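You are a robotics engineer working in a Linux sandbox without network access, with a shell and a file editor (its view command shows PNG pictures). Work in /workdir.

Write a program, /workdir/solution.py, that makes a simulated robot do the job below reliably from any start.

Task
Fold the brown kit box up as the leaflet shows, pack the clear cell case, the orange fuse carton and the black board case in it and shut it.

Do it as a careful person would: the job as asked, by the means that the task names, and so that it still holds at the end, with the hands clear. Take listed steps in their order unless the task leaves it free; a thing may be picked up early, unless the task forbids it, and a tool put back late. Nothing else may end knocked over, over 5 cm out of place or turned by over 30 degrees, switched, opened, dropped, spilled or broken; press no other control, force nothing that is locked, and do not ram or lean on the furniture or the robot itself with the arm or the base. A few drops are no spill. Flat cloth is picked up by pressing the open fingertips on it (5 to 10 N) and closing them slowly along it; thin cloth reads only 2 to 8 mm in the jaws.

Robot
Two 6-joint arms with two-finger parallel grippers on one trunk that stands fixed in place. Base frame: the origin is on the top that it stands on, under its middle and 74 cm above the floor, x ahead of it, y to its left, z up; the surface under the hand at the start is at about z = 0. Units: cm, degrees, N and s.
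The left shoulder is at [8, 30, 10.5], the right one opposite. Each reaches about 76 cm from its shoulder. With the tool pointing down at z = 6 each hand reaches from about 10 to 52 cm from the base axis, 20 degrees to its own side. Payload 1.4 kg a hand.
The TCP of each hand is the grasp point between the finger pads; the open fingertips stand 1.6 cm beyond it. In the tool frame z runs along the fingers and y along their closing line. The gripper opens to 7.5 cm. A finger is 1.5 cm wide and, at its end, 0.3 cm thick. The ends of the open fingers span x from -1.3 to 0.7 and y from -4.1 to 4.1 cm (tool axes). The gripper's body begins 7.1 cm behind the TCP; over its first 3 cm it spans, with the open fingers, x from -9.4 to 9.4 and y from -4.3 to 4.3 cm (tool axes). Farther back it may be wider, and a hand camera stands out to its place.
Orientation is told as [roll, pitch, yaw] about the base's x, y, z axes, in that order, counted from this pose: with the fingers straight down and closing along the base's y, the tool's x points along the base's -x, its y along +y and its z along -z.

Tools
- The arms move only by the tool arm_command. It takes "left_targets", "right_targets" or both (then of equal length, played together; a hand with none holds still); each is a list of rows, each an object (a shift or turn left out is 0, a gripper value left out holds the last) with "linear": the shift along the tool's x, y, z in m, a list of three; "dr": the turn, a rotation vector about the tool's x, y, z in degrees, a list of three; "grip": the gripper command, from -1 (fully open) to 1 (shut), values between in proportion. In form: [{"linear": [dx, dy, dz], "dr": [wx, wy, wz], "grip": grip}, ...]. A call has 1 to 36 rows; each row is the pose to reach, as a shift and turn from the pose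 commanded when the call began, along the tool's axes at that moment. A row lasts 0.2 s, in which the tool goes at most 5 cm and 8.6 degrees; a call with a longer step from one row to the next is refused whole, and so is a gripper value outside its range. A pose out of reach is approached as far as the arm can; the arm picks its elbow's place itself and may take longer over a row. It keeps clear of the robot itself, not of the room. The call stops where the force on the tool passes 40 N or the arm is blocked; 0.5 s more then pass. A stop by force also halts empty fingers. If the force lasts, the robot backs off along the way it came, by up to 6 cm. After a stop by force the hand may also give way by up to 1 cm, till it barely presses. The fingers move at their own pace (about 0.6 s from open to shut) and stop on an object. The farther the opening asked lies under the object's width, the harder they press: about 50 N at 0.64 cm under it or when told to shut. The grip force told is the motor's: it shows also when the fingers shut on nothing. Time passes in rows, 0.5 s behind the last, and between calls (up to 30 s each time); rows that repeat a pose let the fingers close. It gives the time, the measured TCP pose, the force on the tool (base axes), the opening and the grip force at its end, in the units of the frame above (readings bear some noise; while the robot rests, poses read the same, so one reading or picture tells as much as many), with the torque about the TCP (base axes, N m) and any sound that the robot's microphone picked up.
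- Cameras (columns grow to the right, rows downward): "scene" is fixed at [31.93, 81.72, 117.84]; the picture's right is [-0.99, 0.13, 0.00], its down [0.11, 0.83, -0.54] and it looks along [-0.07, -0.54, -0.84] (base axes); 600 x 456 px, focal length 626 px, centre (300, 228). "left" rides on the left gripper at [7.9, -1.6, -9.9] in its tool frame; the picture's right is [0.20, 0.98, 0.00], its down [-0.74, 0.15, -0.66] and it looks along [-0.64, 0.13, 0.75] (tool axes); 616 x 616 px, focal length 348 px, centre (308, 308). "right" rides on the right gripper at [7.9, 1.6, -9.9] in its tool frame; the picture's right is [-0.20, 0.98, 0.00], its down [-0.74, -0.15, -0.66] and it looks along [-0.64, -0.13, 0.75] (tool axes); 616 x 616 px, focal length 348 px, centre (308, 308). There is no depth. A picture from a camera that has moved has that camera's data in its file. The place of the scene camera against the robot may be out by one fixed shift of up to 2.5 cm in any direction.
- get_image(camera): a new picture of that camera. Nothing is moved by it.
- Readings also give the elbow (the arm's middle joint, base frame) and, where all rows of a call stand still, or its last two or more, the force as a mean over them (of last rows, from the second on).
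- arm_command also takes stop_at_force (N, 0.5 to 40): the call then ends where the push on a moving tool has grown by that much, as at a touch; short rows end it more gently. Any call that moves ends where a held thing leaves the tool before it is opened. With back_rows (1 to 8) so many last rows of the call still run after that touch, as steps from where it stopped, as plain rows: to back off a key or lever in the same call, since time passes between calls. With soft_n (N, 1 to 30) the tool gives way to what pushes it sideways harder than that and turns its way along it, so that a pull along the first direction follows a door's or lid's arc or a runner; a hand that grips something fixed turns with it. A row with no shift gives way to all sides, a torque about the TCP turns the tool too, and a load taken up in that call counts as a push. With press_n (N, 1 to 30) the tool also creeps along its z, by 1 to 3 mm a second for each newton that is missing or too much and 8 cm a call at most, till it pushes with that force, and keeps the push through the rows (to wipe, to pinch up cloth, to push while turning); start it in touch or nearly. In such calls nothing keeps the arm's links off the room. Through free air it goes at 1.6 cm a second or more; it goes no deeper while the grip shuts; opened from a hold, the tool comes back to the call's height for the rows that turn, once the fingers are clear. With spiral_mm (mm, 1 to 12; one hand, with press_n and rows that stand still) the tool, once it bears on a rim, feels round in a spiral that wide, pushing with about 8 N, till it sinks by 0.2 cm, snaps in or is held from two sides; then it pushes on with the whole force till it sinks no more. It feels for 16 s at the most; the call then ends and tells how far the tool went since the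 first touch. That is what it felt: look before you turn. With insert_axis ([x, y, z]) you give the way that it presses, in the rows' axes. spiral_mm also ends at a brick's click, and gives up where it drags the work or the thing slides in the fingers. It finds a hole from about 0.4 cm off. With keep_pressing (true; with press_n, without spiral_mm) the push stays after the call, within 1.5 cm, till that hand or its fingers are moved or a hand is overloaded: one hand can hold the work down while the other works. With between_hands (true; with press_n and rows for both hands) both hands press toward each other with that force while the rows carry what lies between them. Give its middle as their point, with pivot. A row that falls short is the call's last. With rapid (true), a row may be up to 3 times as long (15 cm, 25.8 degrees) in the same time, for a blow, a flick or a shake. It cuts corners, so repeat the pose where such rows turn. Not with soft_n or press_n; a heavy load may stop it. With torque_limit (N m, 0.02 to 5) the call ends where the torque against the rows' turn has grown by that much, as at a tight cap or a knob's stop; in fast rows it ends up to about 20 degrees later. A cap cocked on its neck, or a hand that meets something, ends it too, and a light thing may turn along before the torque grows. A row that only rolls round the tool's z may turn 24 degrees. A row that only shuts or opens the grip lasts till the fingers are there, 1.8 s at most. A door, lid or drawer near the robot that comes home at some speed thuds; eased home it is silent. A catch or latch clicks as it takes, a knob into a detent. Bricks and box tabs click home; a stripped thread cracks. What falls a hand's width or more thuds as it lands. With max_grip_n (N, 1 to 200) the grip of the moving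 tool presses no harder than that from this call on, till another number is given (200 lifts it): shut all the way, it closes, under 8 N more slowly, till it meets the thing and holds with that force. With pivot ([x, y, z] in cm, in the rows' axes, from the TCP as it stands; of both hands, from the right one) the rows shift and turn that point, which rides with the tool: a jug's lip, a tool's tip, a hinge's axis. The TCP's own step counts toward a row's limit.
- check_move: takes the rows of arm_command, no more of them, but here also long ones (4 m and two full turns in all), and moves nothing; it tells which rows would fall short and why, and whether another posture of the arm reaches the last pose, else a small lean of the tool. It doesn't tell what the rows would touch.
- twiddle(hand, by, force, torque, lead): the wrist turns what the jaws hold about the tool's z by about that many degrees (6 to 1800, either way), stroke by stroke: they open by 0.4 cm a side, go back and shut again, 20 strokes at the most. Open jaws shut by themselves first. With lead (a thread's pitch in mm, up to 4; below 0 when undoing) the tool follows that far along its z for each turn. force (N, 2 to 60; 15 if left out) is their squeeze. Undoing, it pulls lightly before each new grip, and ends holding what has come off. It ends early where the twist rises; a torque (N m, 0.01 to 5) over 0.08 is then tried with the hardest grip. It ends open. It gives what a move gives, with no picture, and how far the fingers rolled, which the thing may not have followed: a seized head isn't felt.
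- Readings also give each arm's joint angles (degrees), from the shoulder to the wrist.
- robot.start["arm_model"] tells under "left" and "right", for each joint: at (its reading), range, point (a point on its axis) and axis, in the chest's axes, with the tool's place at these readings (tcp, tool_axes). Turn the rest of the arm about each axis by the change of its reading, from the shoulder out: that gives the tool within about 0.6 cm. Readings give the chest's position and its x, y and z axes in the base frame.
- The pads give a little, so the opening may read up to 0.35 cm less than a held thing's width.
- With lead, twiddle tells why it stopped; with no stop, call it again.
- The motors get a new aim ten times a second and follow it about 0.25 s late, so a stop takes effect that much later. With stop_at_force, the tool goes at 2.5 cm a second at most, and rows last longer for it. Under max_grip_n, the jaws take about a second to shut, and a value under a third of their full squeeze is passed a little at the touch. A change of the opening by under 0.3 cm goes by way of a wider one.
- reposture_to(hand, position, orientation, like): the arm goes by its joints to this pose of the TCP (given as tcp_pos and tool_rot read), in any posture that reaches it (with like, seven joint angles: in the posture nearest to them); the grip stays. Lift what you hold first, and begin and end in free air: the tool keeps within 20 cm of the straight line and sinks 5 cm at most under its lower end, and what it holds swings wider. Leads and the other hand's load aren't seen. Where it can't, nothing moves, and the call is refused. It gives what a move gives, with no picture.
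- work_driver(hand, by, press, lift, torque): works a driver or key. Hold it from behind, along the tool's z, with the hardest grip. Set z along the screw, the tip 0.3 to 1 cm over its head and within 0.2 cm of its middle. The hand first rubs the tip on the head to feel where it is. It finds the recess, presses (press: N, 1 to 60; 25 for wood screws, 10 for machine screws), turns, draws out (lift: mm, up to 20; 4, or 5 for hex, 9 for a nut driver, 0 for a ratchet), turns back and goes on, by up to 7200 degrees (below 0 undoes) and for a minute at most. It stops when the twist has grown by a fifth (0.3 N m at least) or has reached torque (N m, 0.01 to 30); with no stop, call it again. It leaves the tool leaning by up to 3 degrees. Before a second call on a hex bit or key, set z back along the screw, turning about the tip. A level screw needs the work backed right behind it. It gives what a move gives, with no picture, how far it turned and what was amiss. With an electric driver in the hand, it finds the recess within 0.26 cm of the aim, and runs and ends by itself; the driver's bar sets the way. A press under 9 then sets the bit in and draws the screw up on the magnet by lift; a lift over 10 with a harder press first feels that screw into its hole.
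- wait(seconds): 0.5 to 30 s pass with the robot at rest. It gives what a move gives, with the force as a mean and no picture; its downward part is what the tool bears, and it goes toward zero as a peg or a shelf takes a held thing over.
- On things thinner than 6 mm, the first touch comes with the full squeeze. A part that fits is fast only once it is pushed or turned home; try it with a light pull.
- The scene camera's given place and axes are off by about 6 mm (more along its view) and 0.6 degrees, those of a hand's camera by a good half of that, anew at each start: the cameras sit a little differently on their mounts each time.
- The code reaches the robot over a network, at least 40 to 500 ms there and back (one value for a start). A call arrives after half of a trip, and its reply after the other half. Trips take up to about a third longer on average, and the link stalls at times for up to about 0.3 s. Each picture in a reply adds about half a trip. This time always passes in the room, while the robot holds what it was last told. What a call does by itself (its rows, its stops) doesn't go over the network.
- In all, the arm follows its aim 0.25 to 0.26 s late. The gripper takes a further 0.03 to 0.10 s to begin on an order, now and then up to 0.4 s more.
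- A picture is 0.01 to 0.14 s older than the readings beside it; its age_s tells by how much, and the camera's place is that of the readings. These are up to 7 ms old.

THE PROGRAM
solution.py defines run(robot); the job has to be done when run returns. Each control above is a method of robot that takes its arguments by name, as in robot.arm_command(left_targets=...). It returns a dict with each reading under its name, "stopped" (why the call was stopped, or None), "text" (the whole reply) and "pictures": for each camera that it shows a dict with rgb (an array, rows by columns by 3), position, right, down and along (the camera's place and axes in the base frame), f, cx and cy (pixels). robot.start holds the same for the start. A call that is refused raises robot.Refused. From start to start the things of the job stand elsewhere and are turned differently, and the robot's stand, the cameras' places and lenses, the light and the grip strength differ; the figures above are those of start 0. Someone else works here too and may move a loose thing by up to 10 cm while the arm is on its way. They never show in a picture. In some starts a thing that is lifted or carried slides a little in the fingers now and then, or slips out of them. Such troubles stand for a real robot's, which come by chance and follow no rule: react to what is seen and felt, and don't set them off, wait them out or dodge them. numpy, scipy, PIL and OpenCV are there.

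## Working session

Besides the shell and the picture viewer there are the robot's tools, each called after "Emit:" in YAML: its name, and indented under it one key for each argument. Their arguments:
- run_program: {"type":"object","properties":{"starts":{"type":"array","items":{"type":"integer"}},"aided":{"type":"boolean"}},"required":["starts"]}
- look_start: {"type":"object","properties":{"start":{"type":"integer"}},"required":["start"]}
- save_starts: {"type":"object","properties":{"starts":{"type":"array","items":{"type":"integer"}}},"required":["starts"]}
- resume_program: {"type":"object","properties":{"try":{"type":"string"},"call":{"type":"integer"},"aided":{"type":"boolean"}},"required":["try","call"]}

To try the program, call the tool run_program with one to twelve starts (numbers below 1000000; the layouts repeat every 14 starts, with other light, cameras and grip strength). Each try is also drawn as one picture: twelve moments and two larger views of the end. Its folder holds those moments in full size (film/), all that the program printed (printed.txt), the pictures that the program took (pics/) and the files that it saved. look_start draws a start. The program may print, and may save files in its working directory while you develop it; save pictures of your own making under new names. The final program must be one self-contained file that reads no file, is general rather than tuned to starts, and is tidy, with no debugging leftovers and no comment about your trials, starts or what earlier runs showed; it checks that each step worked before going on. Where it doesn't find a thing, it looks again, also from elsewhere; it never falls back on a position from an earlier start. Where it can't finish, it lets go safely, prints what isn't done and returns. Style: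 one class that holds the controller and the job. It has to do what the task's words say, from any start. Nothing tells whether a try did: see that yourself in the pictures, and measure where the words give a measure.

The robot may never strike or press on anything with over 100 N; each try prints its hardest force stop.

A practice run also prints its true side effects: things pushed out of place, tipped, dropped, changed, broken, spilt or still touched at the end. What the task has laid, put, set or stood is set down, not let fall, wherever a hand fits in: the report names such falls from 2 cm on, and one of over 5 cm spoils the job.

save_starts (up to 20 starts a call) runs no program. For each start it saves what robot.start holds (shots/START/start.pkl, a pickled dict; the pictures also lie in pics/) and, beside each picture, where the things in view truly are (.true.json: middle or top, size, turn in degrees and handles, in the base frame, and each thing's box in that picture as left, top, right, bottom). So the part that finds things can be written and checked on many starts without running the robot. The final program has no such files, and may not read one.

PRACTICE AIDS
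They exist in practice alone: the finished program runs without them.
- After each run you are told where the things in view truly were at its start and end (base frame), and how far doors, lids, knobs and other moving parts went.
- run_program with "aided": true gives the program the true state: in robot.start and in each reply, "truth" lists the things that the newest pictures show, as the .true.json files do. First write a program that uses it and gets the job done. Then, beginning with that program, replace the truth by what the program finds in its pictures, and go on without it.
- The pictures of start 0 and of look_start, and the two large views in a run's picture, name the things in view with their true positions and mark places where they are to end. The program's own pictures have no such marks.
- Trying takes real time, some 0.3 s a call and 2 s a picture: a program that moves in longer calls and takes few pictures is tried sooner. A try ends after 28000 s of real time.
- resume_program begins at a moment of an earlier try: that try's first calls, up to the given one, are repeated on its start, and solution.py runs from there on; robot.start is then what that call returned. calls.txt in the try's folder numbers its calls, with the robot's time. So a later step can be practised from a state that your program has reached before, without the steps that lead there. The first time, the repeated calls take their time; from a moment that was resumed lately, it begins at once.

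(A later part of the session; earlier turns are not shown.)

```bash
cd /workdir; for k in 2 7; do echo == $k; awk '/STEP 20/,0' runs/077_start$k/log.txt | cut -c1-220 | head -70; done
```

```text
== 2
#984 t1876 STEP 20 shut shut_lid cpu84 pics162
#984 t1876   station shut 0.2 [  21.   14. -160.] cpu15.8
#984 t1876  slide left [0.  9.3 1.7] [ 0.  0. -1.] 39 [  21.   14. -160.]
#988 t1903   see left True 107 2 d [-0.1  0.   0.1] err [-0.4  0.2 -0.7] 
#989 t1905   slide l [0.  9.2 2.7] e[ 0.  -0.1  0. ] F[ 1. -1.  4.] w2.7 | RS=88 box[18.6  5.8 16. ]
#990 t1908   slide l [-0.2  9.2  1.5] e[-0.2 -0.1 -0.2] F[1. 1. 1.] w0.2 | 
#1002 t1926   slide l [0.1 9.2 6.6] e[ 0.1 -0.1 -0.1] F[-0. -2. -4.] w2.6 | back=45 box[  21.6   13.7 -160. ]
#1004 t1927   see left False 78 74 d [0. 0. 0.] err [-0.5  0.3 -0.2] 
#1007 t1934   search scene True [  20.9   13.5 -160. ] err [-0.7 -0.2 -0. ]
#1007 t1934 PLAN shut [  20.9   13.5 -160. ] 0.4 left [16.8 -4.5 13.7] [ 0.   0.3 -1. ] -1 hold[-2.5  6.   2.6][-0.  -0.6 -0.8] hold[ 7.2 -4.5  2. ][-0.3 -0.2 -0.9]
#1011 t1943   see right True 103 2 d [-0.2  0.1  0.2] err [-1.  -0.1  0.2] 
#1012 t1944   take r [-2.4  6.   3.8] e[ 0.1 -0.   0.2] F[-0. -0.  2.] w0.1 | 
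#1013 t1946   take r [-2.4  6.2  2.5] e[ 0.1  0.2 -0.1] F[ 0.  0. 15.] w0.0 | 
#1016 t1952   see left True 170 1 d [0.2 0.  0.1] err [-0.8 -0.1  0.3] 
#1017 t1953   take l [16.7 -4.5 13.5] e[-0.1 -0.  -0.2] F[2. 1. 1.] w6.8 | 
#1018 t1954   behind l [16.3 -4.5  8.8] e[-0.   0.   0.1] F[3. 3. 4.] w6.8 | 
#1020 t1961   draw l [-2.8 -4.5 10.9] e[ 0.3 -0.  -0.2] F[2. 1. 5.] w6.8 | back=91 LW=106 lid=37
#1021 t1963   shut_lid r [-5.9  7.3  7.2] e[0.1 0.1 0. ] F[ 9.  3. -2.] w0.1 | LW=102
#1027 t1973   swing f5 l [-4.6 -5.   9.1] e[ 0.6 -0.5 -0.5] F[-3.  2.  4.] w6.8 | lid=59
#1030 t1982   shut_lid r [ 7.2 -4.4  2. ] e[-0.   0.2 -0.1] F[ 2.  5. -1.] w0.1 | 
#1031 t1984   cradle l [-3.8 -4.9  8.5] e[-0.1 -0.4 -0.4] F[ 2. -1. -1.] w3.7 | back=87 lid=66 flap=80 box[  21.7   13.8 -161. ]
#1032 t1986   shut_lid l [-2.6 -5.   8.3] e[ 0.9 -0.5 -0.2] F[ 0. -1. -1.] w3.2 r [ 6.6 -4.4  2.1] e[-0.6  0.2  0.1] F[5. 1. 1.] w0.0 | LBE=90 back=82 lid=68 flap=116
#1033 t1987   shut_lid l [-2.2 -5.   7.8] e[ 1.3 -0.5 -0.2] F[ 2. -0. -0.] w3.1 r [ 6.6 -4.4  2.1] e[-0.6  0.2  0.1] F[ 6. -0.  1.] w0.0 | flap=128
#1034 t1989   shut_lid l [-2.3 -5.   7.1] e[ 1.6 -0.5  0.1] F[ 0. -1.  2.] w3.1 r [ 6.5 -4.4  2.1] e[-0.7  0.2  0.1] F[ 5.  2. -1.] w0.0 | back=86 flap=134
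#1035 t1991   shut_lid l [-2.  -5.   6.7] e[ 2.1 -0.5  0.5] F[-1. -0.  3.] w3.1 r [ 6.6 -4.4  2.1] e[-0.6  0.2  0.1] F[5. 2. 1.] w0.0 | back=84 lid=72 flap=139
#1036 t1993   shut_lid l [-2.  -5.1  6.1] e[ 2.3 -0.6  0.8] F[-1. -1.  7.] w2.9 r [ 6.6 -4.4  2.1] e[-0.6  0.2  0.1] F[4. 3. 0.] w0.0 | lid=76 flap=144
#1037 t1994   press l [-3.4 -5.   5.6] e[ 1.3 -0.5  0.4] F[-1.  1.  4.] w3.6 r [ 6.9 -4.6  2.1] e[-0.2 -0.1  0. ] F[ 1.  5. -0.] w0.1 | back=91 flap=128
#1038 t1996   press l [-4.4 -5.1  4.3] e[ 1.  -0.6 -0.2] F[-2.  2. 11.] w4.3 | lid=93 flap=88
#1039 t1997   shut_lid r [ 8.3 -4.5  4.8] e[ 0.1  0.1 -0.4] F[-1.  1. -4.] w0.1 | 
#1047 t2019   see left True 155 1 d [ 0.1  0.2 -1.2] err [-0.8 -0.1  0.1] {'back': 58, 'lid': 52, 'flap': 74}
#1051 t2027   see left True 89 2 d [ 0.3  0.1 -0.1] err [-0.6 -0.  -0. ] {'back': 55, 'lid': 54, 'flap': 75}
#1052 t2027 SAW back 55/53±1.6 lid 54/55±1.6 flap 75/82±4.3 | back=53 lid=55 flap=82
#1052 t2027   station shut 0.77 [  21.2   13.9 -161. ] cpu6.4
#1052 t2027 PLAN shut [  21.2   13.9 -161. ] 0.4 left [ 6.4 -4.5 17.4] [-0.2  0.3 -1. ] -1 hold[-2.5  6.   2.6][-0.  -0.6 -0.8] hold[ 6.9 -4.6  2. ][-0.4 -0.4 -0.8]
#1057 t2047   see right True 113 1 d [-0.  0.  0.] err [-0.6 -0.  -0. ] 
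#1058 t2049   take r [-2.5  6.   3.9] e[ 0.  -0.   0.3] F[-1.  0.  2.] w0.1 | 
#1059 t2051   take r [-2.4  6.1  2.5] e[ 0.1  0.1 -0.1] F[-1.  1. 14.] w0.0 | 
#1062 t2056   see left True 216 0 d [ 0.   0.  -0.1] err [-0.6  0.  -0.1] 
#1063 t2057   take l [ 6.4 -4.5 17.3] e[-0.   0.  -0.1] F[1. 1. 1.] w6.8 | 
#1064 t2058   behind l [ 6.1 -4.6 14.6] e[ 0.1 -0.1  0.1] F[2. 2. 3.] w6.8 | 
#1065 t2061   draw l [-2.6 -4.8 11.5] e[ 0.6 -0.3 -0.2] F[ 4. -0.  3.] w6.8 | LBE=95 lid=67
#1066 t2063   shut_lid r [-6.   7.4  7. ] e[-0.   0.2 -0.1] F[10.  2. -3.] w0.1 | 
#1073 t2074   swing f8 l [-4.  -5.2  9.3] e[ 1.2 -0.7 -0.2] F[ 0. -1.  7.] w6.8 | back=74 LW=99 RBE=105 RW=100 box[  23.4   14.6 -169. ]
#1076 t2083   shut_lid r [ 6.9 -4.4  2. ] e[-0.   0.2 -0. ] F[ 2.  4. -1.] w0.1 | LBE=101 back=77 RBE=100
#1077 t2085   cradle l [-3.7 -5.1  8.8] e[-0.1 -0.6 -0.1] F[-0.  0.  2.] w3.6 | LBE=98 RBE=93 flap=122 box[  23.6   14.7 -170. ]
#1078 t2086     ! ['stopped in row 2 (left hand): the held thing left the tool; the commanded pose is now the measured one'] [3.1, 0.8, 1.7] [-0.6, 0.0, -0.2]
#1079 t2087   shut_lid l [-1.9 -5.1  8.4] e[ 1.6 -0.6 -0.2] F[-2.  0.  1.] w3.2 r [ 5.4 -4.1  2.4] e[-1.5  0.5  0.4] F[ 5.  6. -1.] w0.0 | LBE=91 RBE=89 flap=140 box[  23.1   14.4 -169. ]
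#1080 t2088   shut_lid l [-1.8 -5.2  8.3] e[ 1.7 -0.7  0.3] F[-1.  1.  4.] w2.6 r [ 5.5 -4.1  2.4] e[-1.5  0.5  0.4] F[ 3.  6. -0.] w0.0 | flap=148
#1081 t2089   shut_lid l [-1.6 -5.1  7.9] e[ 2.3 -0.6  0.8] F[-1.  1.  6.] w2.8 r [ 5.4 -4.1  2.4] e[-1.5  0.5  0.4] F[ 3.  5. -0.] w0.0 | 
#1082 t2091   shut_lid l [-1.4 -5.   7.4] e[ 2.7 -0.5  1.1] F[ 1. -2. 10.] w2.8 r [ 5.4 -4.1  2.5] e[-1.5  0.5  0.4] F[ 4.  4. -1.] w0.0 | flap=151
#1083 t2092   shut_lid l [-1.4 -5.1  6.9] e[ 3.  -0.6  1.6] F[ 0.  1. 12.] w2.8 r [ 5.4 -4.1  2.5] e[-1.6  0.5  0.5] F[ 3.  5. -0.] w0.0 | flap=152
#1084 t2094   press l [-2.3 -5.   6.3] e[ 2.5 -0.5  1.1] F[-5.  1. 11.] w3.6 r [ 6.2 -4.7  2.3] e[-0.7 -0.1  0.2] F[1. 4. 0.] w0.1 | LBE=95 back=82 RBE=93 RW=97 flap=147
#1085 t2095   shut_lid r [ 7.8 -4.5  4.9] e[-0.2  0.1 -0.3] F[-0.  1. -2.] w0.1 | lid=69
#1087 t2103     ! ['stopped in row 5 (left hand): the held thing left the tool; the commanded pose is now the measured one'] [2.5, -0.5, 0.1] [0.9, -0.9, -0.4]
#1094 t2115   see left True 152 2 d [ 5.4  1.2 -9.5] err [-0.7 -0.  -0.6] {'back': 52, 'lid': 45, 'flap': 75}
#1098 t2125   see left True 45 0 d [ 0.  -0.   0.2] err [-0.7 -0.  -0.5] {'back': 52, 'lid': 45, 'flap': 75}
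#1099 t2125 SAW back 52/47±2.1 lid 45/50±2.0 flap 75/89±6.2 | LBE=90 back=47 LW=94 lid=50 RBE=88 flap=89 box[  27.3   15.1 -170. ]
#1099 t2125   station shut 0.59 [  22.5   12.5 -175. ] cpu13.6
#1099 t2125  slide left [0.  9.3 1.7] [-0.3  0.  -0.9] 5 [  22.5   12.5 -175. ]
#1104 t2155   see left True 58 0 d [-0.1 -0.  -0.1] err [-0.7 -0.  -0.6] 
#1105 t2156   slide l [-0.2  9.3  2.4] e[-0.2 -0.  -0.3] F[1. 1. 3.] w2.6 | 
#1106 t2160   slide l [-0.1  9.1  1. ] e[-0.1 -0.2 -0.7] F[-0.  1.  2.] w0.2 | 
#1109 t2165   slide l [-0.4  9.1  6.3] e[-0.4 -0.2 -0.4] F[ 0. -0. -4.] w2.6 | box[  23.3   12.5 -175. ]
#1111 t2166   see left True 46 1 d [ 0.2 -0.  -0.6] err [-0.5  0.2 -0.6] 
#1111 t2166 PLAN shut [  22.8   12.7 -175.6] 1.0 right [ 8.4  4.5 15.8] [ 0.3 -0.5 -0.8] 1 hold[-2.5 -6.   2.5][ 0.   0.6 -0.8] hold[7.1 4.5 2. ][-0.3  0.  -1. ]
#1115 t2177   see left True 100 0 d [-0.1  0.   0.3] err [-0.6  0.2 -0.4] 
#1116 t2178   take l [-2.8 -6.2  3.2] e[-0.3 -0.2 -0.3] F[-0. -1.  3.] w0.0 | 
#1117 t2180   take l [-2.7 -6.3  2.5] e[-0.2 -0.3 -0. ] F[-0. -2. 17.] w0.0 | 
#1120 t2186   see right True 130 5 d [-0.2 -0.   0. ] err [-0.8  0.2 -0.4] 
#1121 t2187   take r [ 8.4  4.6 15.8] e[-0.   0.1  0. ] F[-3. -2.  2.] w6.8 | back=44
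== 7
#813 t1711 STEP 20 shut shut_lid cpu67 pics130
#813 t1711   station shut 0.44 [22.  9. 30.] cpu13.0
#813 t1711  slide left [ 0.  -9.3  1.7] [ 0.  0. -1.] 5 [22.  9. 30.]
#817 t1734   see left True 52 0 d [ 0.1 -0.   0.1] err [-0.5  0.1  0.1] 
#818 t1736   slide l [-0.  -9.3  2.8] e[-0.  -0.   0.1] F[ 0. -1.  3.] w2.6 | 
#819 t1740   slide l [-0.1 -9.3  1.7] e[-0.1 -0.  -0. ] F[1. 0. 3.] w0.2 | 
#822 t1745   slide l [ 0.2 -8.9  6.4] e[ 0.2  0.4 -0.3] F[-0.  2. -3.] w2.6 | box[22.4  8.8 29. ]
#824 t1746   see left True 72 1 d [ 0.3 -0.1  0.3] err [-0.2  0.2  1.3] 
#824 t1746 PLAN shut [22.2  9.  30.3] 0.7 right [17.3 -4.5 13.1] [ 0.2  0.5 -0.8] 1 hold[-2.5  6.   2.6][ 0.2 -0.  -1. ] hold[ 7.2 -4.5  2. ][-0.3 -0.2 -0.9]
#827 t1752   see left True 51 3 d [-0.1 -0.  -0.1] err [-0.3  0.2  1.2] 
#828 t1753   take l [-2.4  6.   3.4] e[ 0.1 -0.  -0.2] F[0. 0. 4.] w0.0 | 
#829 t1756   take l [-2.6  6.2  2.7] e[-0.1  0.2  0.1] F[-2.  1. 17.] w0.0 | 
#833 t1764   see right True 100 0 d [-0.1 -0.1 -0.1] err [-0.4  0.2  1.1] 
#834 t1766   take r [17.3 -4.5 12.9] e[ 0.1  0.  -0.2] F[16.  0.  4.] w6.7 | 
#835 t1767   behind r [16.9 -4.3  8. ] e[ 0.1  0.2 -0.1] F[11.  0.  3.] w6.7 | back=32 lid=-1 RW=100
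#837 t1774   draw r [ 1.  -5.3 11.9] e[ 4.1 -0.8  1.2] F[ 4. -1. -0.] w6.8 | back=82 lid=7 flap=65 box[20.7  8.2 16. ]
#838 t1776   shut_lid l [-6.3  6.1  7.3] e[ 0.2  0.1 -0.2] F[ 3.  2. -2.] w0.0 | lid=5 flap=54 box[18.   9.3  0. ]
#844 t1792   swing f1 r [-5.2 -4.9  9.1] e[ 0.  -0.4 -0.4] F[-8. -0. -2.] w6.8 | back=74 box[ 15.4  10.3 -11. ]
#846 t1798   shut_lid l [ 7.  -4.4  2.1] e[-0.1  0.1  0.1] F[ 5. -4.  3.] w0.0 | back=60 lid=2 flap=114 box[ 13.8  11.8 -20. ]
#847 t1800   cradle r [-4.3 -5.   8.2] e[-0.7 -0.5 -0.7] F[ 5. -0.  4.] w3.6 | back=52 lid=13 flap=112 RW=146 box[ 13.6  11.9 -21. ]
#848 t1802     ! ['stopped in row 2 (right hand): the held thing left the tool; the commanded pose is now the measured one'] [0.4, 0.3, -0.5] [-0.7, -0.4, -0.2]
#849 t1803   shut_lid r [-2.6 -5.1  8.4] e[ 0.9 -0.6 -0.2] F[-1. -1.  5.] w3.2 l [ 4.4 -3.6  2.7] e[-2.7  1.   0.7] F[1. 2. 0.] w0.0 | lid=23 flap=98 RW=153 box[ 14.5  11.7 -14. ]
#850 t1805     ! ['stopped in row 2 (right hand): the held thing left the tool; the commanded pose is now the measured one'] [0.1, 0.7, 0.1] [-3.6, -3.5, 0.7]
#851 t1807   shut_lid r [-1.6 -5.8  7.5] e[ 1.9 -1.3 -0.5] F[ 3. -1.  4.] w2.9 l [ 4.1 -3.4  2.8] e[-3.   1.1  0.8] F[ 2. -0.  1.] w0.0 | back=47 lid=39 flap=87 RW=141 box[ 16.6  11.2 -10. ]
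#852 t1808   shut_lid r [-1.5 -5.8  7.4] e[ 2.4 -1.3  0.3] F[-2. -4.  3.] w2.8 l [ 4.2 -3.4  2.8] e[-3.   1.1  0.8] F[2. 0. 2.] w0.0 | back=45 lid=42 flap=84 RW=147
#853 t1810   shut_lid r [-1.4 -5.8  7. ] e[ 2.8 -1.3  0.8] F[ 4. -3.  4.] w2.8 l [ 4.1 -3.4  2.8] e[-3.   1.1  0.8] F[1. 1. 1.] w0.0 | back=42 lid=47 flap=79 RW=151 box[ 16.8  11.3 -11. ]
#854 t1811   shut_lid r [-1.3 -5.7  6.5] e[ 3.1 -1.2  1.2] F[ 3. -3.  4.] w2.8 l [ 4.1 -3.4  2.8] e[-3.   1.1  0.8] F[2. 1. 1.] w0.0 | back=39 lid=51 flap=75 RW=155 box[ 16.9  11.4 -12. ]
#855 t1812   press r [-4.9 -5.9  3.2] e[-0.2 -1.4 -1.9] F[-3. -2.  1.] w3.6 l [ 6.  -4.6  2.4] e[-1.2 -0.   0.4] F[-4.  2.  0.] w0.0 | back=43 lid=37 flap=99 RW=103 box[ 16.   12.6 -20. ]
#856 t1815   press r [-6.2 -6.4  1.9] e[-0.8 -1.9 -2.6] F[-7.  0. -0.] w4.4 | flap=101 box[ 15.9  12.7 -21. ]
#857 t1816   shut_lid l [ 7.9 -5.   5.2] e[-0.2 -0.5 -0. ] F[-1.  1. -3.] w0.0 | lid=36 flap=97
#866 t1840   see right False 2 152 d [0. 0. 0.] err [ 6.8 -4.  55.1] {'back': 88, 'lid': 92, 'flap': 88}
#869 t1845   see right False 3 87 d [0. 0. 0.] err [ 8.7 -5.6 64.1] {'back': 88, 'lid': 92, 'flap': 88}
#873 t1855   search scene True [ 12.7  13.6 -32.3] err [-0.6 -1.   1.7]
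#874 t1855 SAW back 38/33±2.3 lid 17/23±3.0 flap 70/67±2.4 | back=33 lid=23 flap=67 box[ 13.3  14.6 -34. ]
#874 t1855   station shut 1.05 [  21.   14. -160.] cpu2.0
#874 t1855  slide right [ 0.  -9.3  1.7] [-0.3  0.  -0.9] 27 [  21.7   13.6 -150.8]
#879 t1871   see right True 67 2 d [ 0.1  0.8 -0.3] err [-0.5 -0.2  1.4] 
#880 t1874   slide r [ 0.  -9.4  2.8] e[ 0.  -0.1  0.1] F[0. 1. 3.] w2.6 | 
#881 t1878   slide r [-0.1 -9.3  1.7] e[-0.1 -0.  -0. ] F[0. 0. 2.] w0.2 | 
#890 t1893   slide r [ 0.3 -9.   5.8] e[ 0.3  0.3 -0.9] F[-5. -6. -1.] w2.7 | box[  22.3   14.  -151. ]
#892 t1894   see right True 166 0 d [ 0.1  0.3 -0. ] err [-0.6  0.   0. ] 
#892 t1894  slide left [0.  9.3 1.7] [ 0.  0. -1.] 3 [  21.   14. -160.]
#896 t1906   see left True 97 0 d [-0.3 -0.1  0.2] err [-0.9 -0.1  0.2] 
#897 t1908   slide l [-0.1  9.3  2.7] e[-0.1 -0.  -0. ] F[-1. -1.  3.] w2.6 | 
#898 t1912   slide l [0.1 9.2 1.5] e[ 0.1 -0.1 -0.2] F[-1. -1.  1.] w0.2 | 
#901 t1917   slide l [-0.   9.2  6.5] e[-0.  -0.1 -0.2] F[ 2. -3. -4.] w2.6 | box[  21.9   13.9 -160. ]
#903 t1918   see left True 128 0 d [0.1 0.  0.6] err [-0.9 -0.   0.9] 
#903 t1918 PLAN shut [  21.    13.9 -159.1] 1.2 left [16.8 -4.5 13.7] [ 0.   0.3 -1. ] -1 hold[-2.5  6.   2.6][-0.  -0.6 -0.8] hold[ 7.2 -4.6  1.9][-0.4 -0.4 -0.8]
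#908 t1931   see right True 115 1 d [-0.1 -0.1  0. ] err [-1.  -0.1  0.9] 
#909 t1933   take r [-2.5  6.   3.7] e[ 0.  -0.   0.1] F[-0.  1.  3.] w0.0 | 
#910 t1935   take r [-2.5  6.6  1.7] e[-0.   0.6 -0.9] F[ 0.  0. 15.] w0.0 | 
#913 t1941   see left True 206 0 d [ 0.1  0.  -0.1] err [-0.8 -0.1 -0.2] 
#914 t1943   take l [16.7 -4.4 13.7] e[-0.1  0.1 -0. ] F[2. 4. 4.] w6.8 | 
#915 t1944   behind l [16.3 -4.5  8.9] e[-0.1 -0.   0.2] F[1. 2. 2.] w6.8 | 
#917 t1951   draw l [-3.1 -4.7 10.8] e[ 0.1 -0.2 -0.3] F[1. 0. 1.] w6.8 | back=90 lid=41
#918 t1954   shut_lid r [-6.   7.4  7.1] e[-0.   0.1 -0.1] F[ 9.  2. -2.] w0.0 | RBE=90
#923 t1964   swing f5 l [-4.6 -5.   9.1] e[ 0.6 -0.5 -0.4] F[-2.  3.  4.] w6.8 | lid=59
#926 t1974   shut_lid r [ 7.1 -4.2  1.7] e[-0.   0.4 -0.3] F[ 2.  5. -1.] w0.0 | 
#927 t1976   cradle l [-3.7 -4.8  8.7] e[-0.1 -0.3 -0.2] F[ 4. -1. -3.] w3.7 | lid=63 flap=77
#928 t1978   shut_lid l [-2.2 -5.   8.5] e[ 1.3 -0.5 -0. ] F[ 2. -1. -0.] w2.9 r [ 6.6 -4.4  2. ] e[-0.6  0.3  0.1] F[5. 2. 1.] w0.0 | back=84 lid=66 flap=124
#929 t1979   shut_lid l [-2.2 -5.   8. ] e[ 1.3 -0.5  0. ] F[ 1. -2. -1.] w3.0 r [ 6.5 -4.4  2. ] e[-0.6  0.3  0.1] F[6. 3. 1.] w0.0 | flap=128 box[  22.2   14.1 -160. ]
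#930 t1981   shut_lid l [-2.3 -5.   7.1] e[ 1.6 -0.5  0.1] F[-2.  2.  4.] w2.7 r [ 6.4 -4.3  2. ] e[-0.7  0.3  0.1] F[ 5.  2. -0.] w0.0 | lid=71 flap=138
#931 t1983   shut_lid l [-1.9 -5.   6.8] e[ 2.2 -0.5  0.6] F[-2.  0.  5.] w2.9 r [ 6.5 -4.3  2. ] e[-0.7  0.3  0.1] F[5. 2. 2.] w0.0 | LBE=89 lid=73 flap=141
#932 t1985   shut_lid l [-2.2 -5.   6.1] e[ 2.1 -0.5  0.8] F[ 1. -1.  8.] w2.9 r [ 6.5 -4.3  2. ] e[-0.7  0.3  0.1] F[5. 2. 0.] w0.0 | lid=77
#933 t1986   press l [-3.2 -5.   5.4] e[ 1.6 -0.5  0.2] F[-2. -1.  5.] w3.7 r [ 6.9 -4.7  2. ] e[-0.2 -0.1  0. ] F[0. 1. 2.] w0.0 | back=91 flap=130
#934 t1988   press l [-4.5 -5.2  4.3] e[ 0.9 -0.7 -0.2] F[-1.  1.  9.] w4.4 | lid=93 flap=88
#935 t1990   shut_lid r [ 8.2 -4.5  5. ] e[ 0.1  0.2 -0.2] F[-0.  1. -4.] w0.0 | 
#943 t2010   see left True 90 0 d [ 0.   0.3 -0.4] err [-1.2 -0.   0.4] {'back': 49, 'lid': 49, 'flap': 73}
#947 t2023   see left True 98 40 d [ 0.1 -0.1  0.1] err [-1.1 -0.2  0.6] {'back': 42, 'lid': 57, 'flap': 74}
#948 t2023 SAW back 42/31±1.5 lid 57/52±1.5 flap 74/75±6.0 | back=31 lid=52 flap=75 RBE=88
```

```bash
cd /workdir; for k in 1 5 10 12; do echo == $k; awk '/STEP 20/,0' runs/077_start$k/log.txt | grep -E 'PLAN|press|SAW|END|!|swing|cradle' | cut -c1-200 | head -30; done
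```

```text
== 1
#961 t1939 PLAN shut [  21.2   13.5 -159.1] 1.3 left [17.3 -4.5 13.1] [ 0.2  0.3 -0.9] -1 hold[-2.5  6.   2.6][-0.  -0.6 -0.8] hold[ 7.2 -4.6  1.9][-0.4 -0.4 -0.8]
#981 t1982   swing f5 l [-4.6 -4.8  9. ] e[ 0.6 -0.3 -0.5] F[-3.  2.  3.] w6.8 | lid=61
#985 t1997   cradle l [-3.8 -4.8  8.6] e[-0.2 -0.3 -0.3] F[ 4. -2. -2.] w3.6 | lid=66 flap=70 box[  22.2   13.5 -161. ]
#991 t2005   press l [-4.  -4.9  5. ] e[ 0.8 -0.4 -0.2] F[-2. -1.  1.] w3.6 r [ 7.1 -4.7  1.8] e[-0.  -0.1 -0.1] F[ 1.  2. -0.] w0.1 | flap=92
#992 t2008   press l [-4.4 -4.9  4.4] e[ 0.9 -0.4 -0.1] F[-1.  1. 10.] w4.4 | lid=96 flap=84 box[  22.6   13.9 -163. ]
#1002 t2029 SAW back 90/87±1.4 lid 89/96±1.4 flap 88/84±6.2 | 
#1003 t2034 END cpu76 pics161 
== 5
#876 t1645 PLAN shut [  21.    13.9 -160. ] 1.0 left [16.8 -4.5 13.7] [ 0.   0.3 -1. ] -1 hold[-2.5  6.   2.6][-0.  -0.6 -0.8] hold[ 6.9 -4.6  2. ][-0.4 -0.4 -0.8]
#897 t1689   swing f6 l [-4.8 -4.8  9. ] e[ 0.4 -0.3 -0.5] F[-4.  2.  4.] w6.8 | RBE=90 lid=60
#902 t1706   cradle l [-3.7 -4.7  8.6] e[-0.1 -0.2 -0.4] F[ 2.  0. -1.] w3.6 | back=88 lid=65 flap=79 box[  21.4   14.3 -162. ]
#908 t1714   press l [-4.3 -4.7  4.9] e[ 0.5 -0.2 -0.2] F[-4.  2.  1.] w3.6 r [ 6.7 -4.7  1.9] e[-0.3 -0.1 -0.1] F[0. 0. 1.] w0.0 | back=86 lid=86 flap=94
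#909 t1716   press l [-4.8 -4.8  4.3] e[ 0.6 -0.3 -0.1] F[-2. -0.  9.] w4.4 | inner=98 back=90 lid=94 flap=86 box[  21.8   14.5 -164. ]
#919 t1738 SAW back 87/87±0.8 lid 91/93±0.9 flap 88/86±6.2 | back=87
#920 t1742 END cpu73 pics151 
== 10
#766 t1589 PLAN shut [ 19.3  -4.  -15.2] 0.5 right [16.8 -4.5 13.7] [ 0.   0.3 -1. ] -1 hold[-2.5  6.   2.6][ 0.5 -0.3 -0.8] hold[ 7.  -4.6  2.1][-0.3 -0.5 -0.8]
#785 t1629   swing f5 r [-5.2 -5.   8.6] e[-0.  -0.5 -0.9] F[-2. -4. -2.] w6.8 | lid=64 box[ 19.9  -3.5 -15. ]
#788 t1638   cradle r [-3.8 -5.1  8.6] e[-0.1 -0.6 -0.3] F[0. 3. 3.] w3.6 | back=86 lid=66 flap=76
#794 t1647   press r [-4.4 -5.   4.7] e[ 0.3 -0.5 -0.4] F[-0.  4.  3.] w3.7 l [ 6.7 -4.6  1.8] e[-0.4 -0.  -0.2] F[ 4. -2. -1.] w0.0 | back=91 flap=113 box[ 19.4  -3.5 -17. ]
#795 t1650   press r [-4.9 -5.3  4.3] e[ 0.5 -0.8 -0.2] F[-0.  0. 12.] w4.4 | lid=94 flap=86 box[ 19.   -3.5 -19. ]
#807 t1673 SAW back 100/87±1.2 lid 76/92±1.0 flap 76/87±6.1 | back=87
#809 t1682 END cpu98 pics133 
== 12
#803 t1429 PLAN shut [19.6  7.7 29.3] 0.9 left [16.8  4.5 13.7] [ 0.  -0.3 -1. ] 1 hold[-2.5 -6.   2.5][ 0.5  0.3 -0.8] hold[7.  4.6 2.1][-0.3  0.5 -0.8]
#822 t1464   swing f5 l [-4.8  4.8  9.1] e[ 0.4  0.3 -0.4] F[-1. -3.  3.] w6.8 | lid=61
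#823 t1465     ! ['right hand out of reach, approached as far as the arm can: row 4 (row 4: joint 4 at its end (1 is at the shoulder); short by 2.3 cm and 5.0 degrees)'] [1.8, -2.9, 2.0] [0.9, 0.7, -5
#839 t1491 SAW back 50/50±1.1 lid 32/32±1.2 flap 70/64±4.3 | back=50 RBE=88 lid=32 box[19.5  7.5 30. ]
#852 t1526 PLAN shut [18.9  3.8 15.6] 0.4 right [11.6 -4.5 16.1] [ 0.1  0.3 -1. ] -1 hold[-2.5  6.   2.6][ 0.3 -0.5 -0.8] hold[ 7.1 -4.6  1.9][-0.4 -0.4 -0.8]
#874 t1572   swing f3 r [-5.3 -5.   9. ] e[-0.  -0.5 -0.5] F[-3. -3. -1.] w6.8 | back=91 RBE=90 lid=62
#878 t1586   cradle r [-3.7 -4.8  8.6] e[-0.1 -0.3 -0.3] F[0. 0. 1.] w3.6 | flap=82 box[18.6  3.9 14. ]
#884 t1594   press r [-4.6 -4.9  4.8] e[ 0.1 -0.4 -0.3] F[-1. -3.  1.] w3.7 l [ 6.8 -4.6  1.8] e[-0.4  0.1 -0.2] F[ 2. -0. -2.] w0.0 | lid=80 LW=98 flap=118 box[17.8  3.6 12. ]
#885 t1596   press r [-5.2 -4.9  4.2] e[ 0.2 -0.4 -0.3] F[-4. -2.  7.] w4.4 | lid=93 flap=88
#895 t1616 SAW back 85/86±1.3 lid 93/91±1.5 flap 88/88±6.2 | back=86 LBE=89 lid=91
#897 t1625 END cpu76 pics149 
```

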